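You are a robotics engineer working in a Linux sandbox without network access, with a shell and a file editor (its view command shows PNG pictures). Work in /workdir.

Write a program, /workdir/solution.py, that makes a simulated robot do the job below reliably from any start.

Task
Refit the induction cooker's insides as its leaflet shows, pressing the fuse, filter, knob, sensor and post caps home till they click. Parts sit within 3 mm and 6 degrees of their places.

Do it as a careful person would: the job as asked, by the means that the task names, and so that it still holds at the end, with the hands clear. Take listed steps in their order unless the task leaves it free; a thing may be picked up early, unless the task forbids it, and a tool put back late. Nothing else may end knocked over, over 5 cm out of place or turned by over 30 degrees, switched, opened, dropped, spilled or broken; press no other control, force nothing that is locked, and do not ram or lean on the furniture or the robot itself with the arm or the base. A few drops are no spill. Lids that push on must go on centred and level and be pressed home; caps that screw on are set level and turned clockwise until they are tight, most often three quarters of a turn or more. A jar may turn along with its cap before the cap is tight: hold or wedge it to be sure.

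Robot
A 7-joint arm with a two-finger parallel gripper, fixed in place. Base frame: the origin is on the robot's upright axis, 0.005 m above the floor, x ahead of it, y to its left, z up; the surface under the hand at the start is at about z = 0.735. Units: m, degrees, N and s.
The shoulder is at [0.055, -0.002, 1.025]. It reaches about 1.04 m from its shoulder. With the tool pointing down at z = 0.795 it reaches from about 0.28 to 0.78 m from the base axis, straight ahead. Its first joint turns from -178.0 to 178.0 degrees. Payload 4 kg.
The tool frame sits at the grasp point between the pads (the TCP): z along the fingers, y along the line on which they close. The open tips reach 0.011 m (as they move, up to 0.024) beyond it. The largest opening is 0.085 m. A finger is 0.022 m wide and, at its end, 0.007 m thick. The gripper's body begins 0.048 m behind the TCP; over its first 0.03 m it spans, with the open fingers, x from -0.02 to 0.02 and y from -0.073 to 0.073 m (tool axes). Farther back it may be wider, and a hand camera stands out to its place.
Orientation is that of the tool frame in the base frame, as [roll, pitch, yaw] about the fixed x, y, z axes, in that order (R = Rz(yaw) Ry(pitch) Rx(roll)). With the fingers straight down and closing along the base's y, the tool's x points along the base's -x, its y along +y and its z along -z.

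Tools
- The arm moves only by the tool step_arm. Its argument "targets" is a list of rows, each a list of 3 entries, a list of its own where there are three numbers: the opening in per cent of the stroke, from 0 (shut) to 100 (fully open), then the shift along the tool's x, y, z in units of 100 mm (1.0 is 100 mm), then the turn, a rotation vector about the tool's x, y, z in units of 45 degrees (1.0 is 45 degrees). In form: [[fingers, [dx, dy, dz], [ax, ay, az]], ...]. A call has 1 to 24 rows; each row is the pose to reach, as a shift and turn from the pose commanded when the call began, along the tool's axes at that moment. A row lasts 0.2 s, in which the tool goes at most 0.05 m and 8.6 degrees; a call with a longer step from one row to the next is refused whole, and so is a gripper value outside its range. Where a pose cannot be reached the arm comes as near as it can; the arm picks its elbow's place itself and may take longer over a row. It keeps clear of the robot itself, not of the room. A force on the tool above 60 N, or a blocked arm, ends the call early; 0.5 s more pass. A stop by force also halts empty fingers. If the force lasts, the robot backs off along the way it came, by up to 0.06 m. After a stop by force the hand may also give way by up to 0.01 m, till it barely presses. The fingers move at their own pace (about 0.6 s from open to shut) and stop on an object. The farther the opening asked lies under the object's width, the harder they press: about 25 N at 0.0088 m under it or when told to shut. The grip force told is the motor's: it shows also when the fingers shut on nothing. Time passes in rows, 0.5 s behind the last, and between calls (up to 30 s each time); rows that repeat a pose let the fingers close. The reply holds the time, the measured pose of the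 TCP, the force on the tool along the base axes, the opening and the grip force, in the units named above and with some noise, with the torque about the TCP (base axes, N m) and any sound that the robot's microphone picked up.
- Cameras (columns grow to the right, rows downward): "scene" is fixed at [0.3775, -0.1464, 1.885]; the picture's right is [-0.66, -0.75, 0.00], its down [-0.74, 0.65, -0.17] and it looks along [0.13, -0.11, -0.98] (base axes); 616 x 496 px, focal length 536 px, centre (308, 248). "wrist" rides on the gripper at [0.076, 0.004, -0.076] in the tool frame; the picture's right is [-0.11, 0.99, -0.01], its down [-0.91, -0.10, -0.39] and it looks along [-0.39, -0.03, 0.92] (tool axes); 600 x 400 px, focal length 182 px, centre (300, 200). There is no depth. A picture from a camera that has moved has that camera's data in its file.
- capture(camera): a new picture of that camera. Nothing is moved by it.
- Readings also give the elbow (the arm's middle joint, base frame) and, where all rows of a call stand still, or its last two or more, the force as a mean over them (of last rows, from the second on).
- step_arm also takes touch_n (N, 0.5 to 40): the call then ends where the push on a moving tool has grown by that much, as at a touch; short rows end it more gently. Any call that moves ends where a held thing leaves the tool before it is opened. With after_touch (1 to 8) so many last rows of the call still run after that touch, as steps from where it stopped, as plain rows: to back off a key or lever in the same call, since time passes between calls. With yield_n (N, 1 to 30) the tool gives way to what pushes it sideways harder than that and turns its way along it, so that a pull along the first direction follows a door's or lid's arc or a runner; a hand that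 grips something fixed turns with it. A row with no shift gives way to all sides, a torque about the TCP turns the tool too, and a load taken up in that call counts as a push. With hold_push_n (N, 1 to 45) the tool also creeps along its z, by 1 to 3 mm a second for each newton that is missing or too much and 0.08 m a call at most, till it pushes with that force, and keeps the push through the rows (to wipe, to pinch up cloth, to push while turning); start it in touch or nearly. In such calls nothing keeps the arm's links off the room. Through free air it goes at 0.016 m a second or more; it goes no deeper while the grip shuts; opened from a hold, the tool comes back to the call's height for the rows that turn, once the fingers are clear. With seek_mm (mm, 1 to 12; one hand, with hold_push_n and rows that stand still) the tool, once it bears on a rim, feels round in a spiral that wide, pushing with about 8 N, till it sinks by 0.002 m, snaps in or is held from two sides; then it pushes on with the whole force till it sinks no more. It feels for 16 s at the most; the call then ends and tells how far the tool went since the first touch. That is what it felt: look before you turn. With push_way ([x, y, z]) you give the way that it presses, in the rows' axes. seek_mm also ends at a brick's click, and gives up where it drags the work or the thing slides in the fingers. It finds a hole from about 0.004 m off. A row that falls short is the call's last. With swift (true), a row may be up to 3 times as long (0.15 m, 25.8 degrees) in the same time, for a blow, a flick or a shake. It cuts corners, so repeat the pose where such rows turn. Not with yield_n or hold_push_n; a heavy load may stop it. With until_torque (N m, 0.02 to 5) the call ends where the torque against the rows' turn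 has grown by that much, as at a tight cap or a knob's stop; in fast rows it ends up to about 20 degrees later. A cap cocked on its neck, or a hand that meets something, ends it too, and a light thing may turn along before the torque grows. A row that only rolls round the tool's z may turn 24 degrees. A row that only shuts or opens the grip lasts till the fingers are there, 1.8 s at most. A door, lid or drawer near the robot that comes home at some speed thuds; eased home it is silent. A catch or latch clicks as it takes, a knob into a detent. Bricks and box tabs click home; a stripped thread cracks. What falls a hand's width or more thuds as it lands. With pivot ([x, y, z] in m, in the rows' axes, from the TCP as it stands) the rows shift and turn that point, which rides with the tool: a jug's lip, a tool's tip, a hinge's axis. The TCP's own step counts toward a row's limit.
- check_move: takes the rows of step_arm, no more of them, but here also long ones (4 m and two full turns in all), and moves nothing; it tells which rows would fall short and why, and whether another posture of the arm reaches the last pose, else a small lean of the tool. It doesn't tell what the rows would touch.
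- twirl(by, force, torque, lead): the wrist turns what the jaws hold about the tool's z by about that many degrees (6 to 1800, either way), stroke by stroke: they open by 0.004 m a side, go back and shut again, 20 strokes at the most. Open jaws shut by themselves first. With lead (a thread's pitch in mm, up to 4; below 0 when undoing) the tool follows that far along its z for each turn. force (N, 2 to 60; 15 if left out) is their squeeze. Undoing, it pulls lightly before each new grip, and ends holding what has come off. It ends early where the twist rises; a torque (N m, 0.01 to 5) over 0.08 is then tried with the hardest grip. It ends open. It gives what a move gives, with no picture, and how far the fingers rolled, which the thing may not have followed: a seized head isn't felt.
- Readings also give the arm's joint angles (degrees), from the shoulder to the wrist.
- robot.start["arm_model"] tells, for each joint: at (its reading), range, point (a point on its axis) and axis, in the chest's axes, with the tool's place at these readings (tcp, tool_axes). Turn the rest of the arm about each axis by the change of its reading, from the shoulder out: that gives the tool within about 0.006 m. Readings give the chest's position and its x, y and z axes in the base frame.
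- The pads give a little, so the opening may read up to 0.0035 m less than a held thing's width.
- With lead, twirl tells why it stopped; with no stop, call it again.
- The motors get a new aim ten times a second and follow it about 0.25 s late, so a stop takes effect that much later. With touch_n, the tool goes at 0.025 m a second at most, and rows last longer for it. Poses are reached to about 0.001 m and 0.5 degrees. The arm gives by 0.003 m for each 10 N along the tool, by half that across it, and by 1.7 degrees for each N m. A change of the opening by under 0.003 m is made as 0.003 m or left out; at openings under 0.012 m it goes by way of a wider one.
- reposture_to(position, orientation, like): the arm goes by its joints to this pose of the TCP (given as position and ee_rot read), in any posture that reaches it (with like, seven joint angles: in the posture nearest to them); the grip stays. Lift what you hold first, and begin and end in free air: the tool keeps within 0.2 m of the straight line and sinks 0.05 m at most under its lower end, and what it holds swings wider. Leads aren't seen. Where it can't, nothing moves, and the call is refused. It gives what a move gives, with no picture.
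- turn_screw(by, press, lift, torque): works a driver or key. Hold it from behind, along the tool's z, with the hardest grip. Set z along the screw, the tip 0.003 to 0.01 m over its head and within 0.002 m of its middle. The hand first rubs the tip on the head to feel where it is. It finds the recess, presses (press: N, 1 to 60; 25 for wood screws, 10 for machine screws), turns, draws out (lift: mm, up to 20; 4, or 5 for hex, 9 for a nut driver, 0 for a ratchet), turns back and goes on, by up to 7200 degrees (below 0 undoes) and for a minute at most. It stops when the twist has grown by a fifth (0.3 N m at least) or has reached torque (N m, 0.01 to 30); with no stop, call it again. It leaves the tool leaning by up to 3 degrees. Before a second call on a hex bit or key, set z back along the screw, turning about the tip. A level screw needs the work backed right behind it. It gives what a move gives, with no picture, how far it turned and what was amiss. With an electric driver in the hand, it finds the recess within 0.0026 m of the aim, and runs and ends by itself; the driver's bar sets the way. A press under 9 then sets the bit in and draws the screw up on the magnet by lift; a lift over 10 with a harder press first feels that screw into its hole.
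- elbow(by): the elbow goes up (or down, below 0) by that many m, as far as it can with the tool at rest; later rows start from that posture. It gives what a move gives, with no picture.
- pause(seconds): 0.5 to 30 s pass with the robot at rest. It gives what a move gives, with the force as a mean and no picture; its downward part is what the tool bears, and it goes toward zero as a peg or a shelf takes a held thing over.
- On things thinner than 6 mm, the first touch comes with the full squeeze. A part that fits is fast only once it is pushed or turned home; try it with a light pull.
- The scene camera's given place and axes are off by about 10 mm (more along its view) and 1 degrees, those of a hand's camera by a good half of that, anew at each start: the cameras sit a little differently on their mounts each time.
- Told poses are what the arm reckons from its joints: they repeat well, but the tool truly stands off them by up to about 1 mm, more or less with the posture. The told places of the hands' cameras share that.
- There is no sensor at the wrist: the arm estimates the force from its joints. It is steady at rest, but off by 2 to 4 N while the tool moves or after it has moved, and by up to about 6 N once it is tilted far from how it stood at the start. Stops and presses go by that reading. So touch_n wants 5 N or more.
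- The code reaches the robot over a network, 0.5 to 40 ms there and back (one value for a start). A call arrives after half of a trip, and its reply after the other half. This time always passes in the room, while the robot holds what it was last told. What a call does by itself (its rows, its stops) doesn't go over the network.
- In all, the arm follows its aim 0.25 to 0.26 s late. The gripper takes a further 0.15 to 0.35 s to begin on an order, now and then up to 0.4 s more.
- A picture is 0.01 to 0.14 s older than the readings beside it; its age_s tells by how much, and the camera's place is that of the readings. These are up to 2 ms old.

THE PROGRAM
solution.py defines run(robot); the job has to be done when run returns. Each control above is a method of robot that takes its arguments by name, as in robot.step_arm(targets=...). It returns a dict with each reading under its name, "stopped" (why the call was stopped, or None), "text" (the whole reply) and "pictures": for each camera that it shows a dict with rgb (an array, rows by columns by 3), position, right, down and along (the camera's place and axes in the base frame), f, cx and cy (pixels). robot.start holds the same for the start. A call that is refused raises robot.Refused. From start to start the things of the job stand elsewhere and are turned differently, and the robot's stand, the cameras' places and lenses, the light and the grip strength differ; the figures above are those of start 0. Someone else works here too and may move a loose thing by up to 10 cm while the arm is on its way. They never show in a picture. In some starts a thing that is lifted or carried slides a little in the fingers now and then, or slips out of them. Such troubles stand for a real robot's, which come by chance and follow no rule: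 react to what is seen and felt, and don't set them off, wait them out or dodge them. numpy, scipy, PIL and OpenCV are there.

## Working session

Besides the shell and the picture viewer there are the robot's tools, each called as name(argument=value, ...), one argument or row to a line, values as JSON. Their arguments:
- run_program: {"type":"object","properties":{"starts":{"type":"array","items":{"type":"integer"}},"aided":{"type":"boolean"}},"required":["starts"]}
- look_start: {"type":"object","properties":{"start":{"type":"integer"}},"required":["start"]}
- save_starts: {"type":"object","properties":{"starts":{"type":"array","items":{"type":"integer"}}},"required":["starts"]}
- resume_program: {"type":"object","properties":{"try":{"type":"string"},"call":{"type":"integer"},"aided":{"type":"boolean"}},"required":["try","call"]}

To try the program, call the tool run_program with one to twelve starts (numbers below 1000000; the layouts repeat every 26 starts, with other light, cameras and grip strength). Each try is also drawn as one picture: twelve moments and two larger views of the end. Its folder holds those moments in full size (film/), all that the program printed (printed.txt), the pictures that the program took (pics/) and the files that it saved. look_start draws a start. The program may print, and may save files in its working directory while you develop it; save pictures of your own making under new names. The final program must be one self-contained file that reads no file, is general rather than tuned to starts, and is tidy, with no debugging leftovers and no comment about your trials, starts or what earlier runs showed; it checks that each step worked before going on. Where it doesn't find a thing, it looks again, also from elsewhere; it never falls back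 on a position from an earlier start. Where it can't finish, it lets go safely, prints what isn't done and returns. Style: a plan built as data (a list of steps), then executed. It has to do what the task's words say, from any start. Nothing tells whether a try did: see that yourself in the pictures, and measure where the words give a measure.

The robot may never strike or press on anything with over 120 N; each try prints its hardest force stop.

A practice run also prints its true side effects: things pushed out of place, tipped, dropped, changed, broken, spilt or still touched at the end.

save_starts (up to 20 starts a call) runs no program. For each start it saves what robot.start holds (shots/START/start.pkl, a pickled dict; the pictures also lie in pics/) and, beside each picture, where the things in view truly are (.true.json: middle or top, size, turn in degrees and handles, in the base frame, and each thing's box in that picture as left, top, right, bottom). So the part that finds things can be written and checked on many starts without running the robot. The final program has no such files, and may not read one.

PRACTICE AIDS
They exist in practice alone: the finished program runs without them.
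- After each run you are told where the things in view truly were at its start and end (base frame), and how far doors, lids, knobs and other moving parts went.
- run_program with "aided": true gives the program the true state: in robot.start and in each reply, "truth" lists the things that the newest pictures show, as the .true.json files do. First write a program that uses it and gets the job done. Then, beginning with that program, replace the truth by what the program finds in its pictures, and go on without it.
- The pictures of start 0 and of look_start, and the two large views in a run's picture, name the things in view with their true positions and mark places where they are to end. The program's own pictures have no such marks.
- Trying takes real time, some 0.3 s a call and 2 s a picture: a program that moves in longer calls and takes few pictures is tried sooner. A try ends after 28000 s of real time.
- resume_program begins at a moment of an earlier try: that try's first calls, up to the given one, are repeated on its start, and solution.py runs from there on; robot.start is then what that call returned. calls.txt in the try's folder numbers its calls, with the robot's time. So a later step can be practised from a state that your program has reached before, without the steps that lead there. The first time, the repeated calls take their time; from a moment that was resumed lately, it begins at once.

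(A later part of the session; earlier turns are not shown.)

```bash
cd /workdir && cat src/d_find.py
```

```text
# ---------------------------------------------------------------- finding things

Patch = namedtuple("Patch", "points tones inside")
Find = namedtuple("Find", "score likeness support body")


def grid(*axes):
    return np.stack(np.meshgrid(*axes), -1).reshape(-1, len(axes))


def with_rim(mask, width):
    return cv2.distanceTransform(np.uint8(~mask), cv2.DIST_L2, 3).ravel() <= width


def plumb(body, spots, side=1):
    """The height and colour of a body over these (x, y), seen from above (side 1) or below (-1)."""
    far = np.r_[body.middle[:2], side * 1e5]
    depth, colour, _ = body.cast(far, (np.c_[spots, np.zeros(len(spots))] - far) / 1e5)
    return side * (1e5 - np.minimum(depth, 2e5)), colour


def breadth(body):
    return np.median(body.shape.high - body.shape.low) * body.scale


def sector(height, step, radii=(330, 980), azimuths=(-108, 40)):
    """Spots on the table around the robot."""
    spots = grid(*[np.arange(-radii[1], radii[1], step)] * 2)
    spots = spots[(np.digitize(norm(spots, axis=1), radii) == 1) & (np.digitize(heading(spots.T), azimuths) == 1)]
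    return np.c_[spots + SHOULDER[:2], np.full(len(spots), height)]


def disc(middle, radius, step):
    spots = grid(*[np.arange(-(radius // step), radius // step + 1) * step] * 2, [0])
    return middle + spots[norm(spots, axis=1) <= radius]


def put(body, place):
    """The body with its middle at a place (x, y, z, turn)."""
    return body.posed(at(*place) @ pose(-body.middle) @ body.pose)


def peaks(places, scores, apart, period, count):
    """The best places that differ from each other."""
    places = places[np.argsort(-scores)[:20000]]
    for _ in range(count):
        if len(places):
            yield places[0]
            off = places - places[0]
            places = places[(norm(off[:, :2], axis=1) > apart) | (abs(wrap(off[:, 3], period)) > 30)]


def climb(match, place, steps):
    for shrink in (1, 1, 0.5, 0.25, 0.125):
        places = place + grid(*[(-step, 0, step) if step else (0,) for step in steps]) * shrink
        place = places[match(places).argmax()]
    return place


def best_first(finds):
    return sorted(finds, key=lambda find: -find.score)


class Backdrop:
    """A picture, set against what the table and the known bodies account for."""

    def __init__(self, view, known):
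        self.view = view
        self.seen = tone(cv2.GaussianBlur(view.rgb, (0, 0), 0.6))
        self.background = np.tile(np.float32([*view.tones[0], 1e5]), (*view.rgb.shape[:2], 1))
        self.add(*known, *[view.hand] * bool(view.hand))

    def add(self, *bodies):
        rows, columns = self.view.rgb.shape[:2]
        for body in bodies:
            corners = np.clip(project(self.view.camera(), body.corners), 0, (columns - 1, rows - 1)).astype(int)
            pixels = grid(*[np.arange(low, high, 2) for low, high in zip(corners.min(0), corners.max(0))])
            depth, tones = self.render(pixels + 0.5, [body])
            front = depth < self.background[pixels[:, 1], pixels[:, 0], 3]
            for du, dv in grid((0, 1), (0, 1)):
                self.background[pixels[front, 1] + dv, pixels[front, 0] + du] = np.c_[tones, depth][front]
        self.unexplained = self.seen - self.background[..., :3]

    def render(self, pixels, bodies):
        depth, owner, colour, normal = self.view.trace(pixels, bodies)
        return depth, self.view.tones[colour] - np.outer((owner >= 0) * (1 - abs(normal[:, 2])), (SIDE_SHADE, 0, 0))

    def plan_patch(self, body):
        """Points on and around a body, as from straight above."""
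        low, high = body.corners.min(0), body.corners.max(0)
        for pitch in (np.sqrt(breadth(body) * 0.6), 1.8):
            xs, ys = (np.arange(low[k] - 2.5 * pitch, high[k] + 3 * pitch, pitch) for k in (0, 1))
            (top, colour), (bottom, _) = (plumb(body, grid(xs, ys), side) for side in (1, -1))
            inside = top > bottom
            if inside.mean() > 0.1:
                break
        keep = with_rim(inside.reshape(len(ys), -1), 2)
        heights = NearestNDInterpolator(grid(xs, ys)[inside], (top + bottom)[inside] / 2)(grid(xs, ys))
        return Patch(np.c_[grid(xs, ys), heights][keep] - body.middle, self.view.tones[colour[keep]], inside[keep])

    def seen_patch(self, body):
        """Points on and around a body, as this picture would show it."""
        view = self.view
        corners = np.clip(project(view.camera(), body.corners), -100, 700)
        low, high, distance = corners.min(0), corners.max(0), apply(view.camera(), body.middle)[2]
        pitch = max(1, np.sqrt((high - low).prod()) / 32)
        rim = max(2.5 * pitch, np.sqrt(breadth(body)) * view.optics[0] / max(distance, 50))
        xs, ys = (np.arange(low[k] - rim, high[k] + rim, pitch) for k in (0, 1))
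        depth, tones = self.render(grid(xs, ys), [body])
        inside = depth < 1e4
        keep = with_rim(inside.reshape(len(ys), -1), rim / pitch) | ~inside.any()
        points = view.eye + view.rays(grid(xs, ys)) * np.where(inside, depth, distance)[:, None]
        return Patch(points[keep] - body.middle, tones[keep], inside[keep])

    def likeness(self, patch, places):
        """For each place (x, y, z, turn), how well the patch accounts for the picture there: at best 1."""
        if len(places) > 1000:
            return np.hstack([self.likeness(patch, part) for part in np.array_split(places, len(places) // 500)])
        frames = np.zeros((len(places), 4, 4))
        frames[:, :3, :3] = Rotation.from_rotvec(places[:, 3:] * UP, degrees=True).as_matrix()
        frames[:, :3, 3], frames[:, 3, 3] = places[:, :3], 1
        u, v, depth = np.float32(self.view.camera() @ frames).swapaxes(0, 1) @ np.float32(np.c_[patch.points, patch.inside * 0 + 1].T)
        depth = np.maximum(depth, 10)
        seen = cv2.remap(self.unexplained, u / depth, v / depth, cv2.INTER_LINEAR)
        behind = cv2.remap(self.background, u / depth, v / depth, cv2.INTER_NEAREST)
        visible = np.float32(depth < behind[..., 3] + 2)
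        own, count = visible * patch.inside, visible.sum(1) + 1e-3
        alike, total = 0, 0.002 * count
        for k, allowance in enumerate((0.95, 0.75, 0.75)):
            a, b = seen[..., k] * visible, (np.float32(patch.tones[:, k]) - behind[..., k]) * own
            sum_a, sum_b = a.sum(1), b.sum(1)
            alike += 2 * ((a * b).sum(1) - allowance * sum_a * sum_b / count)
            total += (a * a + b * b).sum(1) - allowance * (sum_a ** 2 + sum_b ** 2) / count
        return alike / total * np.minimum(1, own.sum(1) / (0.5 * patch.inside.sum() + 1e-3))

    def by_stripes(self, body, area, count):
        """Poses of the heat sink at which the picture has the stripes of its fins."""
        spots, pitch = area(6), FIN_PITCH * body.scale
        low, high = spots.min(0) - 40, spots.max(0) + 40
        xs, ys = (np.arange(low[k], high[k], 2) for k in (0, 1))
        plane = grid(xs, ys, [np.median(spots[:, 2]) + 2 * body.middle[2]]).reshape(len(ys), -1, 3)
        pixels = project(self.view.camera(), plane)
        flat = sample(self.seen[..., 0], pixels)
        bare = (sample(self.background[..., 3], pixels, cv2.INTER_NEAREST) > apply(self.view.camera(), plane)[..., 2])
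        flat = np.tanh(12 * (cv2.GaussianBlur(flat, (0, 0), 0.5) - cv2.GaussianBlur(flat, (0, 0), 1.5))) * bare
        column, row = np.round((spots - low)[:, :2] / 2).astype(int).T
        places, scores = [], []
        for turn in range(0, 180, 5):
            way = at(yaw=turn)[:3, 0]
            wave = np.complex64(flat * np.exp(2j * np.pi * np.float32(plane @ way / pitch)))
            wave = cv2.GaussianBlur(np.dstack([wave.real, wave.imag]), (0, 0), 6)[row, column] @ (1, 1j)
            onto_gap = wrap((np.angle(wave) / (2 * np.pi) + 0.5) * pitch - spots @ way, pitch)
            places.append(np.c_[spots + np.outer(onto_gap, way) + (0, 0, body.middle[2]), np.full(len(spots), turn)])
            scores.append(abs(wave))
        for place in peaks(np.vstack(places), np.hstack(scores), 40, 30, count):
            for shift in np.arange(-1, 1.1, 0.5) * pitch:
                yield body.posed(put(body, place).pose @ at(shift))


class Search:
    """Seeks things in what some pictures show beyond the known bodies."""

    def __init__(self, views, known=()):
        self.views, self.known = views, list(known)
        self.backdrops = [Backdrop(view, known) for view in views]

    def add(self, body):
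        self.known.append(body)
        for backdrop in self.backdrops:
            backdrop.add(body)

    def matcher(self, patch_of, body, average=np.mean):
        """A function that gives the pictures' likeness to a body at some places."""
        patches = [(backdrop, patch_of(backdrop, body)) for backdrop in self.backdrops]
        return lambda places: average([b.likeness(patch, np.array(places)) for b, patch in patches], 0)

    def judge(self, body, spread):
        """Fit a body that is nearly in place to its edges, and tell how well it matches the pictures."""
        move, support = fit([body], self.views, spread, self.known, stages=FAR_OFF if spread is ASKEW else NEAR)
        body = body.posed(move @ body.pose)
        (likeness,) = self.matcher(Backdrop.seen_patch, body, np.median)([np.r_[body.middle, 0]])
        return Find(likeness + support, likeness, support, body)

    def settled(self, body, steps):
        return put(body, climb(self.matcher(Backdrop.seen_patch, body), np.r_[body.middle, 0], steps))

    def by_colour(self, body, area, count):
        """Poses of a body, on any of the spots that area(step) lists, at which the pictures have its colours."""
        step, period, view = min(breadth(body) / 3, 25), body.period, self.views[0]
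        turn = 0 if period == ROUND else min(np.degrees(step / body.radius), 20)
        match, steps = self.matcher(Backdrop.plan_patch, body), np.array([step, step, 0, turn]) / 2
        spots, turns = area(step) + (0, 0, body.middle[2]), np.arange(0, period, turn or period)
        spots = spots[view.shows(project(view.camera(), spots), -60)]
        if not len(spots):
            return []
        places = np.c_[np.repeat(spots, len(turns), 0), np.tile(turns, len(spots))]
        places = [climb(match, place, steps) for place in peaks(places, match(places), 2.5 * step, period, 4 * count)]
        origin, arm = put(body, places[match(places).argmax()]).pose[:3, 3], body.middle - body.pose[:3, 3]
        about = [np.r_[apply(at(*origin, yaw), arm), yaw] for yaw in range(0, period, 3)]
        places = np.array(places + [climb(match, about[match(about).argmax()], steps / 2)])
        return [self.settled(put(body, p), steps) for p in peaks(places, match(places), 2.5 * step, period, count)]

    def find(self, body, area, count):
        """The best matches of a body, turned about the upright and shifted over an area; in several views, also askew."""
        guesses = self.by_colour(body, area, count)
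        if body.kind is HEAT_SINK and body.is_upright:
            guesses += self.backdrops[0].by_stripes(body, area, count)
        finds = best_first(self.judge(guess, guess.play) for guess in guesses)
        if len(self.views) > 1:
            finds += [self.judge(self.settled(find.body, (2, 2, 5, 0)), ASKEW) for find in finds[:count]]
        return best_first(finds)

    def find_any_size(self, kind, scales, area):
        finds = []
        for *_, body in self.find(Body(kind, np.eye(4), np.median(scales)), area, 3)[:1]:
            for scale in scales:
                finds += self.find(Body(kind, np.eye(4), scale), partial(disc, body.foot, 60), 2)
        return best_first(finds)


# ---------------------------------------------------------------- calibration

LENS_SPREAD = np.array([7, 7, 10, 0.6, 0.6, 0.6])


def learn_table(view, height):
    pixels = project(view.camera(), sector(height, 12, (520, 800), (-75, -15)))
    if view.shows(pixels).any():
        view.tones[0] = np.median(tone(sample(view.rgb, pixels[None, view.shows(pixels)])[0]), 0)


def learn_cast(view, bodies):
    """Take the camera's colour cast from the light and the dark faces of known bodies."""
    backdrop = Backdrop(view, bodies)
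    known, light = backdrop.background[..., 3] < 1e4, backdrop.background[..., 0] > 2.4
    casts = [np.median(backdrop.unexplained[faces], 0) for faces in (known & light, known & ~light) if faces.any()]
    view.tones[1:] += np.mean(casts or [0], 0) * np.array([0.5, 1, 1])


def fit_lens(view, bodies, spread, stages):
    """Correct the camera's place till the bodies lie on their edges, and tell how well they do."""
    for windows in stages:
        outlines = [Outline(body, view, [b for b in bodies if b is not body], 3) for body in bodies]
        view.lens[:], _, support = fit_edges(outlines, lambda x: [view.camera(x) @ b.frame for b in bodies],
                                             view.lens, spread, windows)
    return share(support)


def seek_lens(view, bodies, spread, guesses):
    trials = []
    for view.lens[:] in guesses:
        trials.append((fit_lens(view, bodies, spread, ((8, 6, 4, 3), (2, 1.5, 1))), tuple(view.lens)))
    support, view.lens[:] = max(trials)
    return support


def lens_from_fingers(views):
    """Place the hand's camera by the fingers, which stand out dark in the brightest of all its views."""
    view = copy(views[0])
    view.rgb = np.max([v.rgb for v in views], 0)
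    return seek_lens(view, [view.hand], (10, 10, 10, 0.02, 0.02, 0.02), grid(*[(-7, 0, 7)] * 2, (-12, 0, 12), *[[0]] * 3))


def lens_from_chassis(views, chassis):
    """Fit the hand's camera and the chassis' pose and size together; gives the chassis and its poorest support."""
    lens = views[0].lens

    def changed(x):
        return Body(CHASSIS, chassis.pose @ pose(x[6:9], x[9:12]), chassis.scale + x[12] / 100)

    def cameras(x):
        return [v.camera(x[:6]) @ b.frame for v in views for b in (changed(x), v.hand)]

    for windows in ((8, 6, 4), (4, 3, 2), (1.5, 1, 1)):
        outlines = [Outline(b, v, pitch=pitch) for v in views for b, pitch in ((chassis, 1.5), (v.hand, 6))]
        x, _, support = fit_edges(outlines, cameras, np.r_[lens, np.zeros(7)],
                                  np.r_[LENS_SPREAD, 20, 20, 20, 0.05, 0.05, 5, 5], windows)
        lens[:], chassis = x[:6], changed(x)
    return chassis, min(share([s]) for s in support[::2])


def lens_from_known(view, chassis):
    """Place the fixed camera by the chassis, whose true pose is known."""
    finds = Search([view]).find_any_size(CHASSIS, chassis.scale * np.arange(0.94, 1.07, 0.03), partial(disc, chassis.foot, 90))
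    guesses = [np.r_[apply(inv(view.told) @ chassis.frame @ inv(find.body.frame), view.eye), 0, 0, 0] for find in finds[:4]]
    return seek_lens(view, [chassis], 2 * LENS_SPREAD, [np.zeros(6)] + [g for g in guesses if norm(g) < 120])
```

```bash
cd /workdir && sed -n 1,370p src/f_job.py
```

```text
# ---------------------------------------------------------------- what stands on the table

# A hold: the tool's pose in the part's frame, the width it grips, the opening on the way there, and how awkward it is.
Hold = namedtuple("Hold", "tool width opening cost")
LARGEST_FIRST = (COIL, POWER_BOARD, DISPLAY, FAN, FILTER, FUSE, HEAT_SINK, KNOB, SLEEVE, CAP, SENSOR)
ON_SIDE = [turned(y=90), turned(y=-90), turned(x=90), turned(x=-90)]


def resting(kind, scale, turn=np.eye(4)):
    """A body, turned so, with its foot on the origin."""
    body = Body(kind, turn, scale)
    return body.posed(shifted(turn, -body.foot))


def rests(kind, scale):
    """The ways in which a kind of part can lie, upright first."""
    turns = [np.eye(4)]
    if kind.weight == 1 and kind is not FUSE:
        turns += ON_SIDE[::4 if kind.period < 180 else 2] + [turned(x=180)] * (kind is not SLEEVE)
    return [resting(kind, scale, turn) for turn in turns]


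def symmetries(kind):
    rolls = (0, -10, 10, -18, 18, -23, 23) if kind is FUSE else (0,)
    return [at(yaw=yaw) @ turned(x=roll) for roll in rolls for yaw in range(0, 360, kind.period)]


def plain_stances(grip):
    """Ways for the pads to stand on a grip, as (height, lean, shift along them, depth), no lower than it allows."""
    for lean in range(-60, 61, 6):
        sine = abs(np.sin(np.radians(lean)))
        along = max(0, 11 - 2 / (sine + 1e-6))
        yield grip.z + (11 - along) * sine, lean, np.sign(lean) * along, 0


@lru_cache(None)
def holds(kind, scale, fallen):
    """The holds on a kind of part, the handiest first; one that has fallen may be taken from any side."""
    found, part = [], Body(kind, np.eye(4), scale)
    for grip in kind.grips:
        extra = 12 * (grip.width != kind.grips[0].width)
        grip = Grip(*np.multiply(grip, (scale, scale, scale, 1, scale)))
        stances = [(*stance, 10, extra) for stance in plain_stances(grip)]
        if fallen and kind.weight == 1:
            stances += [(max(grip.z + 2, part.middle[2]), lean, along, depth, 6, extra + 60 + abs(along) - 2 * depth)
                        for lean, along, depth in grid(range(-180, 180, 15), (-7, 0, 7), (2, 5))]
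        for height, lean, along, depth, margin, cost in stances:
            tools = [at(grip.x, grip.y, height, grip.yaw + flip) @ turned(x=180) @ turned(y=lean)
                     @ at(along, 0, depth - fingertip(grip.width)) for flip in (-90, 90)]
            found += [Hold(tool, grip.width, grip.width + margin, cost + abs(lean)) for tool in tools
                      if hand(tool, round(grip.width + margin)).gap(part, 2) > 0.7]
    return sorted(found, key=lambda hold: hold.cost)


def squared_up(where, hold, kind):
    """A part's pose in the tool frame once the closing pads have centred it and laid its faces flat."""
    if kind.period != ROUND and kind is not COIL:
        tip = at(z=fingertip(hold.width))
        where = tip @ turned(*np.degrees(np.cross((where @ hold.tool)[:3, 1], (0, 1, 0)))) @ inv(tip) @ where
    return shifted(where, (0, -apply(where @ hold.tool, fingertip(hold.width) * UP)[1], 0))


class Bench:
    """The things on the table as they were last seen: the cooker, the loose parts and the fixtures."""

    def __init__(self):
        self.table, self.scale, self.strength = 740, 1.0, STRENGTH
        self.cooker, self.loose, self.fixtures = [], [], []
        self.decoys, self.snags, self.ground = [], [], []

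    @property
    def leaflets(self):
        return [b for b in self.fixtures if b.kind is LEAFLET]

    def others(self, *bodies):
        return [b for b in self.cooker + self.loose + self.fixtures if b not in bodies]

    def seat(self, step):
        host = next(b for b in self.cooker if b.kind is step.host)
        return host.pose @ at(*step.seat[:3, 3] * self.scale)

    def seats(self, step):
        return [self.seat(step) @ turn for turn in symmetries(step.kind)]

    def missing(self, kind):
        return sum(step.kind is kind for step in PLAN) - sum(b.kind is kind for b in self.others())

    def whole_cooker(self):
        """The cooker as one body, in its own frame."""
        back = inv(self.cooker[0].frame)
        solids = [solid for b in self.cooker for solid in moved(back @ b.frame, *b.shape.solids)]
        return Body(CHASSIS._replace(shape=Shape(solids)), np.eye(4), self.scale)

    def move_cooker(self, move):
        for body in self.cooker:
            body.pose = move @ body.pose

    def surfaces(self, area, step):
        """The spots of an area, each lifted onto the cooker where that stands."""
        spots = area(step)
        for body in self.cooker:
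            spots[:, 2] = np.maximum(spots[:, 2], plumb(body, spots[:, :2])[0])
        return spots

    def doubt(self, part, expected, views):
        """How much better than usual so many views have to show a part at this pose: clutter and print deceive."""
        clutter = (0.3 * any(part.is_near(b, 3) for b in self.cooker)
                   + 0.5 * any(part.is_near(b, 12) for b in self.leaflets))
        return (part.kind.doubt + 0.1 * (not part.is_level) + 0.04 * (1 - part.pose[:, 2] @ expected.pose[:, 2])
                + clutter / views / part.kind.weight)

    def candidates(self, search, expected, area, any_way_up, count):
        """What pictures show in an area of a part like the expected one, the best first."""
        guises = rests(expected.kind, self.scale)[:None if any_way_up else 1]
        if expected.kind is FUSE:
            guises = [resting(LOADED_CRADLE, self.scale)] + guises * any_way_up
        area = partial(self.surfaces, area) if any_way_up else area
        return best_first(find._replace(score=find.score - self.doubt(find.body, expected, len(search.views)))
                          for guise in guises for find in search.find(guise, area, count)
                          if not any(map(find.body.overlaps, search.known)))

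    def mark_ground(self, body):
        """Where something has stood, there is table."""
        self.ground.append(body.corners[body.corners[:, 2] < self.table + 8, :2])

    def adopt(self, body):
        self.mark_ground(body)
        if body.kind is LOADED_CRADLE:
            self.fixtures.append(Body(CRADLE, body.pose, self.scale))
            body = Body(FUSE, body.pose @ at(z=FUSE_HEIGHT * self.scale), self.scale)
        self.loose.append(body)
        return body

    def forget(self, part):
        self.loose.remove(part)
        self.fixtures = [b for b in self.fixtures if not (b.kind is CRADLE and part.kind is FUSE and b.is_near(part, 2))]

    def letdowns(self, part):
        """How often a part was sought in vain at this spot."""
        return sum(norm(part.middle - spot) < 20 for spot in self.decoys)

    def survey(self, view, kinds=LARGEST_FIRST, any_way_up=False, least=1.0):
        """Adopt the missing parts of these kinds that a picture shows well enough."""
        search, area = Search([view], self.others()), partial(sector, self.table)
        for kind in filter(self.missing, kinds):
            finds = self.candidates(search, resting(kind, self.scale), area, any_way_up, 30 // kind.weight)
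            for find in best_first(f._replace(score=f.score - 0.15 * self.letdowns(f.body)) for f in finds):
                if self.missing(kind) and find.score > least and not any(map(find.body.overlaps, search.known)):
                    note('survey', kind.name, np.array(find[1:3]), find.body.middle, find.body.pose[2, :3])
                    self.adopt(find.body)
                    search.add(find.body)

    def review(self, view):
        """Find those parts anew that a picture no longer shows where they were; the latest is left to a close look."""
        for part in self.loose[:-1]:
            if Search([view], self.others(part)).judge(part, part.play).score < 0.6:
                self.forget(part)
        self.survey(view)

    def find_leaflet(self, search):
        area = partial(sector, self.table, radii=(550, 1200))
        for find in search.find_any_size(LEAFLET, np.arange(0.88, 1.2, 0.04), area)[:1]:
            note('leaflet', np.array(find[1:3]), find.body.middle, find.body.scale)
            self.fixtures = [b for b in self.fixtures if b.kind is not LEAFLET] + [find.body]
            self.mark_ground(find.body)

    def room(self, part, view):
        """A function that tells how far points on the table are from anything but this part."""
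        xs = ys = np.arange(-1200, 1200, 4)
        cells, backdrop = grid(xs, ys, [self.table]), Backdrop(view, self.others())
        pixels = project(view.camera(), cells).reshape(len(ys), -1, 2)
        strange = norm(sample(backdrop.unexplained, pixels) * (0.6, 1, 1), axis=2) > 0.2
        taken = strange & (sample(backdrop.background, pixels)[..., 3] > 9e4) | ~view.shows(pixels)
        taken = cv2.morphologyEx(np.uint8(taken), cv2.MORPH_OPEN, np.ones((3, 3)))
        for body in self.others(part):
            cv2.fillConvexPoly(taken, cv2.convexHull(np.int32((body.corners[:, :2] - xs[0]) / 4)), 1)
        distances = 4 * cv2.distanceTransform(1 - taken, cv2.DIST_L2, 3)
        return lambda points: sample(distances, (points[..., :2] - xs[0]) / 4)

    def rate(self, hold, part, where):
        """The cost of having a hold on a part at this pose."""
        tool = where @ hold.tool
        if max(stretch(tool), stretch(raised(tool, 40)) - 5) > REACH or tool[2, 2] > -0.42 or abs(tool[2, 1]) > 0.6:
            return np.inf
        hands = [hand(tool, round(opening)) for opening in (hold.width, hold.opening)]
        if min(h.foot[2] for h in hands) < self.table + 0.8:
            return np.inf
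        room = min(h.gap(b, 20) - 12 if b.kind is LEAFLET else h.gap(b, 8) for h in hands for b in self.others(part))
        if room < 0.7:
            return np.inf
        _, _, _, roll, _, inward = polar(tool)
        overload = max(0, strain(tool, part.kind.weight * self.scale ** 3) - self.strength)
        snags = sum(norm((tool - T)[:3, 3]) < 25 and norm(turn_of(inv(T) @ tool)) < 20 for T in self.snags)
        return (40 / room + 8 * snags ** 2 + 30 * overload + abs(roll) / 40 + 2 * max(0, abs(roll) - 160) + max(0, inward)
                + max(0, stretch(tool) - 680) / 3 + max(0, 380 - stretch(tool)) + 150 * abs(tool[2, 1]))

    def best_pose(self, hold, part, poses):
        return min(((self.rate(hold, part, T), T) for T in poses), key=lambda choice: choice[0], default=(np.inf, None))

    def choose(self, part, options, goal_lists):
        """The best hold that serves both where the part lies and at a goal, and the first list that has such a goal.

        The frame of a symmetric part is turned to suit that hold.
        """
        starts = [part.pose @ T for T in symmetries(part.kind)]
        here = lru_cache(None)(lambda k: self.best_pose(options[k], part, starts))
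        for goals in filter(None, goal_lists):
            least, best = np.inf, None
            for k, hold in enumerate(options):
                if hold.cost + 10 < least and hold.cost + here(k)[0] + 5 < least:
                    cost = hold.cost + here(k)[0] + self.best_pose(hold, part, goals)[0]
                    if cost < least:
                        least, best = cost, k
            note('hold', least, len(goals), best is not None and (options[best][1:], polar(here(best)[1] @ options[best].tool)))
            if best is not None:
                part.pose = here(best)[1]
                return options[best], goals
        return None, None

    def pressing(self, part, tool):
        """The pose of the shut hand on top of a part: upright if it can be, and turned little from this tool pose."""
        choices = []
        for lean in range(-42, 43, 6):
            tip = turned(x=180) @ turned(y=lean) @ at(11 * np.sign(lean), 0, -fingertip(0))
            for turn in range(-180, 180, 180 if part.kind is FUSE else 30):
                top = at(*part.middle[:2], part.corners[:, 2].max(), heading(tool[:, 0]) + turn)
                choices.append((self.rate(Hold(tip, 0, 0, 0), part, top) + abs(lean) + abs(turn) / 10, top @ tip))
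        note('pressing', min(c[0] for c in choices))
        cost, goal = min(choices, key=lambda choice: choice[0])
        if cost == np.inf:
            raise Trouble(f"the fingers cannot get at the {part.kind.name}")
        return goal

    def laid(self, rest, room):
        """For each turn about the upright, a good pose on the bare table for a part that rests so."""
        spots = sector(self.table, 10, (380, 820))
        spots = spots[Delaunay(np.vstack(self.ground)).find_simplex(spots[:, :2]) >= 0]
        radii = norm((spots - SHOULDER)[:, :2], axis=1)
        effort = ((radii - 540) / 25) ** 2 + norm(spots - self.cooker[0].foot, axis=1) / 30
        poses = []
        for body in (rest.posed(at(yaw=yaw) @ rest.pose) for yaw in range(0, 360, 15)):
            clear = room(spots[:, None] + apply(body.frame, body.shape.sparse[::3])).min(1)
            best = np.argmin(effort + 600 / np.clip(clear - 4, 1e-3, 60))
            if clear[best] > 6:
                turns = range(0, 1 if rest.is_upright else 360, max(rest.kind.period, 90))
                poses += [shifted(body.pose, spots[best]) @ at(yaw=turn) for turn in turns]
        return poses

    def layings(self, step, part, view):
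        """Lists of poses on the table for a part; the more easily it goes on from there to its seat, the earlier."""
        room = self.room(part, view)
        upright, *fallen = rests(part.kind, self.scale)
        poses, goals = self.laid(upright, room), self.seats(step)
        for _ in range(2):
            onward = [(hold.cost + self.best_pose(hold, part, goals)[0], hold) for hold in holds(part.kind, self.scale, False)]
            costs = [min([np.inf] + [cost + self.rate(hold, part, T) for cost, hold in onward if cost < np.inf])
                     for T in poses]
            for limit in (50, 70, 100, np.inf):
                yield (goals := [T for T, cost in zip(poses, costs) if cost < limit])
        yield poses
        for rest in (upright, *fallen):  # the fingertips may reach a little under a part that is turned over
            yield [raised(T, 4) for T in self.laid(rest, room)]


# ---------------------------------------------------------------- skills

HOME = from_polar(-45, 420, 1030)
PARKED = from_polar(-110, 330, 1080)
TOUR = [from_polar(azimuth, 560, 930, roll) for azimuth in (-90, -65, -40, -15, 10) for roll in (-90, 90)]
# Views of the chassis: the hand's roll, lean, height over the table and distance from the middle.
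CHASSIS_VIEWS = ((-160, 0, 190, 70), (-150, -25, 130, -10), (-70, 0, 130, 60),
                 (0, 20, 140, 110), (70, 0, 130, 60), (150, -25, 130, -10))
# Close looks at a part: the hand's rolls, how far around it is sought and the score that it needs.
LOOKS = (((0,), 25, 1.1), ((0, -75, 75), 150, 1.0))
SIZES = np.arange(0.87, 1.16, 0.03)
NUDGES = ((0, 0), (0, 0), (1.2, 0), (-1.2, 0), (0, 1), (0, -1))
PRESSES = (16, 26, 33, 39, 45, 45)
SLIDE_SPREAD = (0.5, 0.5, 1.2)
SIGHT_ERROR = 0.35
ATTEMPTS = 12
BORNE_OUT = 0.28


class Fitter:
    """Carries out the steps of the plan."""

    def __init__(self, robot):
        self.robot, self.arm, self.bench = robot, Arm(robot), Bench()
        self.scene, self.wrist = Camera(), Camera()
        self.step = self.held = self.hold = self.grip_support = None
        self.aim, self.upset, self.mishaps = HOME, False, 0

    # ---- moving

    def in_hand(self, tool=None):
        return [self.held.posed((self.arm.pose if tool is None else tool) @ self.held.pose)] if self.held else []

    def moving(self, tool):
        return [hand(tool, round(min(self.arm.opening, self.arm.asked + STROKE * bool(self.held)))), *self.in_hand(tool)]

    def aloft(self, tool):
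        """The tool pose raised till the hand and its load pass over the cooker and the parts."""
        top = max([self.bench.table] + [b.corners[:, 2].max() for b in self.bench.cooker + self.bench.loose])
        return raised(tool, max(0, top + 14 - min(b.foot[2] for b in self.moving(tool))))

    def is_free(self, tool):
        bodies, leaflets = (hand(tool, round(self.arm.asked)), *self.moving(tool)), self.bench.leaflets
        return stretch(tool) < REACH + 4 and not any(a.is_near(b, 15) for a in bodies for b in leaflets)

    def pulled_in(self, tool):
        place = polar(tool)
        while not self.is_free(from_polar(*place)) and place[1] > 350:
            place[1] -= 5
        return from_polar(*place)

    def move(self, goal, pace, **options):
        if not self.arm.line(goal, pace, **options):
            raise Trouble(f"the arm fell short ({self.arm.stopped})")

    def rise(self):
        goal = self.aloft(self.arm.pose)
        if goal[2, 3] > self.arm.pose[2, 3] + 4:
            self.move(goal, 15)

    def travel(self, goal):
        """Go up, then round the robot to above the goal, clear of the leaflet."""
        self.rise()
        first, last = self.arm.polar, polar(self.pulled_in(self.aloft(goal)))
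        for radius in (None, 600, 500, 400):
            stops = [first, *(np.r_[p[0], min(p[1], radius), p[2:]] for p in (first, last) if radius), last]
            poses = [T for a, b in zip(stops, stops[1:]) for T in sweep(a, b, 25 if self.held else 42)]
            if all(map(self.is_free, poses[2:])):
                break
        if not self.arm.follow([self.aloft(T) for T in poses]):
            raise Trouble(f"the arm was stopped on its way ({self.arm.stopped})")

    def straighten(self):
        """Bring the arm back into its usual posture, high up and near the robot."""
        self.rise()
        azimuth, _, _, roll, _, _ = here = self.arm.polar
        self.arm.follow(sweep(here, np.array([azimuth, *polar(HOME)[1:3], roll, 0, 0]), 42))
        note('straighten', self.arm.joints)
        self.arm.reposture(HOME)

    # ---- looking

    def look(self):
        self.arm.pause()
        picture = self.robot.capture(camera="wrist")["pictures"]["wrist"]
        return View(picture, self.wrist, hand(self.arm.pose, self.arm.opening))

    def overview(self):
        self.travel(PARKED)
        return View(self.robot.capture(camera="scene")["pictures"]["scene"], self.scene)

    def lookouts(self):
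        """Pictures of the table: from the fixed camera, then from the hand at one place after another."""
        yield self.overview()
        for place in TOUR:
            self.travel(place)
            yield self.look()

    def calibrate(self, view):
        """Find the chassis in a picture and view it from all round; True if the views agree."""
        bench = self.bench
        learn_table(view, bench.table)
        search = Search([view])
        finds = search.find_any_size(CHASSIS, SIZES, partial(sector, bench.table))
```

```bash
cd /workdir && sed -n 371,740p src/f_job.py; cat dev/hooks.py
```

```text
        if not finds or finds[0].score < 0.7:
            return False
        bench.cooker = [rough := finds[0].body]
        note('rough', np.array(finds[0][1:3]), rough.middle, rough.scale)
        if not bench.fixtures:
            bench.find_leaflet(search)
        views = []
        for roll, lean, height, back in CHASSIS_VIEWS:
            middle = at(*rough.foot + height * UP, heading(rough.middle - SHOULDER) + roll)
            self.travel(middle @ at(-back) @ turned(x=180) @ turned(y=lean))
            views.append(self.look())
        learn_table(views[0], bench.table)
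        for view in views[::-1]:
            lens_from_fingers(views)
            for find in Search([view]).find_any_size(CHASSIS, SIZES, partial(disc, rough.foot, 140))[:1]:
                chassis, support = lens_from_chassis(views, find.body)
                note('calibration', self.wrist.lens, chassis.pose[:3, 3], turn_of(chassis.pose), chassis.scale, support)
                if support > 0.36:
                    bench.cooker, bench.table, bench.scale = [chassis], chassis.pose[2, 3], chassis.scale
                    learn_cast(views[0], bench.others())
                    return True
        return False

    def get_ready(self):
        """Measure the cameras, the table's height and the parts' size on the chassis; then find the parts."""
        bench = self.bench
        self.arm.reposture(HOME)
        self.arm.asked = STROKE
        if not any(map(self.calibrate, chain((self.overview() for _ in range(2)), self.lookouts()))):
            raise Trouble("the chassis was not found")
        view = self.overview()
        bench.mark_ground(bench.cooker[0])
        lens_from_known(view, bench.cooker[0])
        note('scene lens', self.scene.lens)
        bench.find_leaflet(Search([view], bench.cooker))
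        learn_cast(view, bench.others())
        bench.survey(view, LARGEST_FIRST, False, 1.0)

    def look_at(self, spot, roll=0):
        self.arm.asked = STROKE
        if self.arm.is_twisted:
            self.straighten()
        above = at(*spot + 70 * UP, heading(spot - SHOULDER) + roll)
        self.travel(above @ at(-10 if roll else -45) @ turned(x=180) @ turned(y=12))
        return self.look()

    def locate(self, kind):
        """A loose part of this kind: a known one, or else one from new pictures."""
        bench, views = self.bench, []

        def known():
            return next((b for b in bench.loose[::-1] if b.kind is kind), None)

        if not known():
            self.arm.asked = STROKE
            for view in self.lookouts():
                views.append(view)
                bench.survey(view, [kind], self.upset)
                if known():
                    break
        for view in views:
            if not known():
                bench.survey(view, [kind], True, 0.8)
        if not known():
            bench.decoys.clear()
            raise Trouble(f"the {kind.name} was not found")
        return known()

    def inspect(self, part):
        """Go over a loose part and find it from close by; if it may have been moved or have fallen, from three sides."""
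        bench, views = self.bench, []
        bench.forget(part)
        for rolls, radius, least in LOOKS[self.mishaps > 0 or not part.is_upright:]:
            views += [self.look_at(part.foot, roll) for roll in rolls[len(views):]]
            area = partial(disc, np.r_[part.middle[:2], bench.table], radius)
            finds = bench.candidates(Search(views, bench.others()), part, area, self.upset and len(views) > 1, 6)
            for find in finds[:1]:
                note('inspect', np.array(find[:3]), find.body.middle - part.middle, find.body.pose[2, :3], true_offset(find.body, np.eye(3)))
                if find.score > least - 0.02 * self.mishaps and find.support > BORNE_OUT:
                    return bench.adopt(find.body)
        bench.decoys.append(part.middle)
        raise Trouble(f"the {part.kind.name} is not where it was seen")

    def track_part(self, part, views):
        bench = self.bench
        part.pose = fit([part], views, part.play, bench.others(part)).move @ part.pose
        support = fit([part], views[-1:], [0.01] * 6, bench.others(part), stages=((1,),)).support
        note('track', part.middle, support)
        if support < BORNE_OUT:
            raise Trouble(f"the {part.kind.name} does not lie as it was seen")

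    def track_cooker(self, view):
        """Correct the cooker's pose from a close view; False if it is not where it was."""
        bench = self.bench
        move, support = fit(bench.cooker, [view], (3, 3, 0.5, 0.02, 0.02, 1), self.in_hand() + bench.loose)
        note('cooker', apply(move, bench.cooker[0].middle) - bench.cooker[0].middle, turn_of(move)[2], support)
        if support > 0.33:
            bench.move_cooker(move)
        return support > 0.33

    def seek_cooker(self, view):
        bench = self.bench
        whole, area = bench.whole_cooker(), partial(disc, bench.cooker[0].pose[:3, 3], 160)
        for view in chain([view], self.lookouts()):
            for find in Search([view], self.in_hand() + bench.loose + bench.fixtures).find(whole, area, 3)[:1]:
                note('seek cooker', np.array(find[1:3]), find.body.pose[:3, 3] - bench.cooker[0].pose[:3, 3])
                if find.support > 0.36:
                    bench.move_cooker(find.body.pose @ inv(bench.cooker[0].pose))
                    return
        raise Trouble("the cooker was not found again")

    def track_held(self, view):
        """Follow the part as it slides in the fingers; if it hangs askew, it has to be taken anew."""
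        tool, others, (part,) = self.arm.pose, self.bench.others(), self.in_hand()
        level = at(yaw=heading(tool[:, 1]) - 90)
        if part.kind is COIL:  # its round hub may roll between the pads
            for along, windows in ((0.01, (8, 6, 4, 3)), (0.2, (2, 1.5, 1))):
                part.pose = fit([part], [view], (along, *[0.01] * 4, 5), others, level, [windows]).move @ part.pose
        move, support = None, -1
        for sunk in (at(z=-depth) for depth in (0, 3, 6, 9)):
            trial = fit([part.posed(sunk @ part.pose)], [view], (0.01, 0.01, 2.5, 0.01, 3, 0.01), others, level)
            if trial.support > 1.35 * support:
                move, support = trial.move @ sunk, trial.support
        slide, tilt = apply(move, part.middle) - part.middle, norm(turn_of(move))
        note('held', slide[2], tilt, support, self.grip_support, self.arm.opening, true_offset(part, level[:3, :3]))
        leeway = 1 + 0.2 * self.mishaps
        if leeway * support < 0.45 * self.grip_support or tilt > leeway * (2.5 + 130 / part.radius):
            raise Trouble(f"the {part.kind.name} has slid in the fingers")
        if norm(slide) < 2.5:  # one view cannot tell a slight shift downward from one along the pads
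            across = unit(np.cross(part.middle - view.eye, tool[:3, 1]))
            likely = np.square(SLIDE_SPREAD) * across
            slide = likely * (slide @ across) / (likely @ across + SIGHT_ERROR ** 2)
        self.held.pose = inv(tool) @ shifted(part.pose, slide)

    # ---- handling

    def pick(self, part, hold):
        arm, bench = self.arm, self.bench
        arm.asked, self.aim = min(STROKE, hold.width + 30), part.pose @ hold.tool
        self.travel(self.aim)
        views = [self.look()]
        self.track_part(part, views)
        arm.asked = hold.opening
        self.move(raised(part.pose @ hold.tool, 26), 15)
        views.append(self.look())
        self.track_part(part, views)
        self.move(part.pose @ hold.tool, 4, touch_n=10)
        self.track_part(part, [views[-1], self.look()])
        self.upset = True
        arm.set_opening(0)
        note('width', arm.opening, hold.width)
        if not -4 < arm.opening - hold.width < 2.5:
            arm.set_opening(hold.opening)
            raise Trouble(f"the fingers did not close on the {part.kind.name}")
        bench.loose.remove(part)
        self.hold, self.held = hold, part.posed(squared_up(inv(arm.pose) @ part.pose, hold, part.kind))
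        self.grip_support = fit(self.in_hand(), [self.look()], [0.3] * 6, bench.others()).support
        self.lift_off()

    def lift_off(self):
        """Lift the part; where the stretched arm is too weak for that, first draw it nearer."""
        arm, bench, ground = self.arm, self.bench, self.arm.pose[2, 3]
        arm.line(raised(arm.pose, 8), 4)
        for _ in range(12):
            if arm.pose[2, 3] > ground + 5.5:
                return
            load = strain(arm.pose, self.held.kind.weight * bench.scale ** 3)
            if load < STRENGTH - 5:
                break
            bench.strength = min(bench.strength, load - 1)
            nearer = from_polar(*arm.polar - (0, 12, 0, 0, 0, 0))
            if any(a.is_near(b, 3) for a in self.moving(nearer) for b in bench.others()):
                break
            arm.line(nearer, 4)
        self.release()
        raise Trouble("the part could not be lifted")

    def release(self):
        """Let go of the part where it is, and draw the fingers off it."""
        (part,) = self.in_hand()
        self.arm.set_opening(self.hold.opening)
        self.held = None
        self.bench.loose.append(part)
        self.move(raised(self.arm.pose, 28), 6)

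    def put_aside(self, layings):
        """Put the part down on the table, as nearly upright as the hold allows."""
        arm = self.arm
        choices = (self.bench.best_pose(self.hold, self.held, poses) for poses in layings)
        goal = next((T @ inv(self.held.pose) for cost, T in choices if cost < np.inf), None)
        if goal is None:
            raise Trouble(f"there is no room to put the {self.held.kind.name} down")
        note('aside', polar(goal), (goal @ self.held.pose)[2, :3])
        self.travel(goal)
        self.move(raised(goal, 20), 12)
        self.arm.lower(goal)
        self.held.pose = inv(arm.pose) @ goal @ self.held.pose
        self.release()

    def fetch(self, step):
        """Take up the step's part with a hold that suits its seat, if need be after setting it down anew."""
        bench = self.bench
        for _ in range(5):
            part = self.inspect(self.locate(step.kind))
            if part.is_upright or part.kind is FUSE:
                hold, _ = bench.choose(part, holds(part.kind, bench.scale, False), [bench.seats(step)])
                if hold:
                    return self.pick(part, hold)
            layings = bench.layings(step, part, self.overview())
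            hold, poses = bench.choose(part, holds(part.kind, bench.scale, self.upset), layings)
            if not hold:
                bench.forget(part)
                bench.decoys.append(part.middle)
                break
            self.pick(part, hold)
            self.put_aside([poses])
        raise Trouble(f"the hand cannot get at the {step.kind.name}")

    def insert(self, step):
        """Line the part up over its seat by sight and lower it by touch."""
        bench, entry = self.bench, step.entry * self.bench.scale

        def tool(height):
            return bench.seat(step) @ at(z=height) @ turn @ inv(self.held.pose)

        for _ in range(3):
            cost, seat = bench.best_pose(self.hold, self.held, bench.seats(step))
            if cost == np.inf:
                raise Trouble("the hold does not suit the seat")
            turn, self.aim = inv(bench.seat(step)) @ seat, seat @ self.hold.tool
            self.travel(tool(entry + 12))
            self.track_held(view := self.look())
            if self.track_cooker(view):
                break
            self.seek_cooker(view)
        self.move(tool(entry + 7), 5, touch_n=10)
        for nudge in NUDGES:
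            self.track_held(view := self.look())
            if not self.track_cooker(view):
                raise Trouble("the cooker has moved")
            aside = at(yaw=heading(self.arm.pose[:, 0]))[:3, :2] @ nudge
            self.move(shifted(tool(entry + 3), aside), 3)
            height = self.arm.lower(shifted(tool(0), aside))
            if 2.5 < height < entry - 1:
                self.arm.push(14, rub=1.5)
                height = self.arm.pose[2, 3] - tool(0)[2, 3]
                note('rubbed', (self.arm.pose - tool(0))[:3, 3], self.arm.force)
                self.arm.ease()
            if self.arm.opening < 0.5 * self.hold.width:
                raise Trouble(f"the {step.kind.name} slipped out")
            if height < 2.5 + 1.5 * step.clicks:
                return
            self.move(tool(entry + 7), 4)
        raise Trouble(f"the {step.kind.name} does not go into its seat")

    def press_home(self, part):
        """Press on the part with the shut fingertips, harder and harder, till it clicks."""
        arm, bench = self.arm, self.bench
        goal = bench.pressing(part, arm.pose)
        arm.set_opening(0)
        if norm(turn_of(inv(arm.pose) @ goal)) > 3:
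            self.travel(goal)
        for rub in (0, 1.5, 2.5):
            self.move(raised(goal, 9), 6)
            self.arm.lower(goal)
            if rub:
                arm.push(10, rub)
            for force in PRESSES:
                if not arm.clicked:
                    arm.push(force)
                    note('pressed', force, (arm.pose - goal)[:3, 3], arm.force)
            if not arm.clicked:
                arm.line(raised(arm.pose, -rub), 0.5, rest=3)
            arm.line(raised(arm.pose, 30), 5)
            if arm.clicked:
                return
        raise Trouble(f"the {part.kind.name} did not click")

    def find_seated(self, step, from_here):
        """The step's part, if a view shows it on its seat; one that has yet to click may sit a little higher."""
        bench, lift = self.bench, 2 if step.clicks and not self.arm.clicked else 0.2
        views = (self.look_at(bench.seat(step)[:3, 3], roll) for roll in (0, 70))
        for view in chain([self.look()] if from_here else [], views):
            self.track_cooker(view)
            part = Body(step.kind, bench.seat(step), bench.scale)
            elsewhere = [b for b in bench.loose if b.kind is not step.kind or not b.is_near(part, 1)]
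            search, turning = Search([view], bench.cooker + elsewhere), (1, 1, 1, 1, 1, 0.001 if part.period == ROUND else 1)
            close, free = (search.judge(part, np.multiply(spread, turning))
                           for spread in ((0.2, 0.2, lift, 0.01, 0.01, 0.2), 3))
            off = norm(free.body.corners - part.corners, axis=1).max()
            note('seated', close.body.middle - part.middle, off, close.likeness, free.support, close.support)
            if (close.likeness > 0.5 and (close.support > BORNE_OUT or step.kind is CAP)
                    and (off < 3 + lift or close.support > 0.75 * free.support)):
                part.pose[:2] = close.body.pose[:2]
                bench.loose = elsewhere + [part]
                return part
        return None

    def check_seated(self, step):
        if part := self.find_seated(step, True):
            return part
        raise Trouble(f"the {step.kind.name} does not sit in its place")

    def empty_hand(self):
        """After a mishap: put down what the hand still holds, or note where it fell, and go up."""
        bench = self.bench
        self.arm.pause()
        for part in self.in_hand():
            if self.arm.opening < 0.5 * self.hold.width:
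                self.held = None
                bench.loose.append(part.posed(raised(part.pose, bench.table - part.foot[2])))
            else:
                self.put_aside(bench.layings(self.step, self.held, self.overview()))
        self.rise()

    def attempt(self, step):
        """Bring the step's part onto its seat, unless it is there already, and press it home if it clicks."""
        arm, bench = self.arm, self.bench
        self.empty_hand()
        part = self.upset and self.find_seated(step, False)
        if not part:
            if self.mishaps > 1:
                if not self.track_cooker(view := self.overview()):
                    self.seek_cooker(view)
                bench.review(view)
            self.fetch(step)
            arm.clicked = False
            self.insert(step)
            self.release()
            part = self.check_seated(step)
        if step.clicks and not arm.clicked:
            self.press_home(part)
            arm.set_opening(self.hold.opening)
            part = self.check_seated(step)
        bench.loose.remove(part)
        bench.cooker.append(part)

    def carry_out(self, step):
        self.step, self.upset, self.arm.clicked = step, False, False
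        self.bench.decoys, self.bench.snags = [], []
        for self.mishaps in range(ATTEMPTS):
            self.aim = HOME
            try:
                return self.attempt(step)
            except (Trouble, self.robot.Refused) as trouble:
                note('TROUBLE', trouble)
                print(f"Mishap: {trouble}.")
                self.bench.snags.append(self.aim)
        raise Trouble(f"the {step.kind.name} could not be fitted")

    def withdraw(self):
        with suppress(Trouble, self.robot.Refused):
            self.empty_hand()
        with suppress(Trouble, self.robot.Refused):
            self.travel(PARKED)


def run(robot):
    fitter, steps = Fitter(robot), list(PLAN)
    try:
        fitter.get_ready()
        while steps:
            note('=====', steps[0].kind.name)
            fitter.carry_out(steps[0])
            steps.pop(0)
        print("All parts are fitted.")
    except (Trouble, robot.Refused) as trouble:
        print(f"Stopped, as {trouble}. Not done: {', '.join(step.kind.name for step in steps)}.")
    fitter.withdraw()


# ---- development hooks
import pickle, time, traceback
np.set_printoptions(precision=2, suppress=True, linewidth=200)
LOG = open('log.txt', 'w'); JOINTS = open('joints.txt', 'w'); SHOTS = []; CALLS = [0]
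KINDS = {k.name: k for k in list(globals().values()) if isinstance(k, Kind)}
NAMES = {id(k.shape): k.name for k in KINDS.values()}
def note(*a):
    print('[%d %.0f]' % (CALLS[0], time.process_time()), *[('%.3f' % x if isinstance(x, float) else x) for x in a], file=LOG, flush=True)
class Spy:
    def __init__(s, r): s.r = r; s.start = r.start; s.Refused = r.Refused; s.bench = None
    def __getattr__(s, n):
        f = getattr(s.r, n)
        def g(**k):
            CALLS[0] += 1
            r = f(**k)
            if n == 'capture':
                F = FIT[0]; b = F.bench; cam = getattr(F, k['camera']); dump = lambda l: [(x.kind.name, x.pose.copy(), x.scale) for x in l]
                p = dict(r['pictures'][k['camera']]); del p['rgb']
                SHOTS.append(dict(call=CALLS[0], camera=k['camera'], picture=p, truth=r.get('truth'), lens=cam.lens.copy(), tones=cam.tones.copy(), tool=F.arm.pose.copy(), opening=F.arm.opening,
                                  cooker=dump(b.cooker), loose=dump(b.loose), fixtures=dump(b.fixtures), held=dump([F.held] if F.held else []), table=b.table))
            else:
                extra = {x: r[x] for x in r if x not in s.start and x not in ('text', 'stopped', 'pictures', 'truth', 'mean force', 'stops so far') and 'stopped in' not in x and 'joints allow' not in x}
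                print(CALLS[0], n, r['joint angles'], r['position'], file=JOINTS, flush=True)
                if extra or r.get('stopped'): note('   >>', n, {x: k[x] for x in k if x not in ('targets', 'push_way')}, str(r.get('stopped')).split('the force on the tool changed')[0][:200], extra)
            return r
        return g

TRUE = {'cooker chassis': CHASSIS, 'power board': POWER_BOARD, 'heat sink': HEAT_SINK, 'cooling fan': FAN, 'display board': DISPLAY, 'induction coil': COIL, 'blue sleeve': SLEEVE, 'ceramic fuse': FUSE, 'mains filter': FILTER, 'red dial knob': KNOB, 'heat sensor': SENSOR, 'green post cap': CAP}
def true_offset(part, R):
    c = [o for o in SHOTS[-1]['truth'] or [] if TRUE.get(o['name']) is part.kind]
    o = min(c, key=lambda o: norm(np.array(o['centre']) * 1000 - part.middle), default=None)
    return o and ((np.array(o['centre']) * 1000 - part.middle) @ R, o.get('tilt')) or ''
FIT = []
_init, _run = Fitter.__init__, run
def _new(self, robot): FIT.append(self); _init(self, robot)
Fitter.__init__ = _new
def run(robot):
    try: _run(Spy(robot))
    except Exception:
        note(traceback.format_exc()); print(traceback.format_exc()[-300:])
    pickle.dump(SHOTS, open('shots.pkl', 'wb'))
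```

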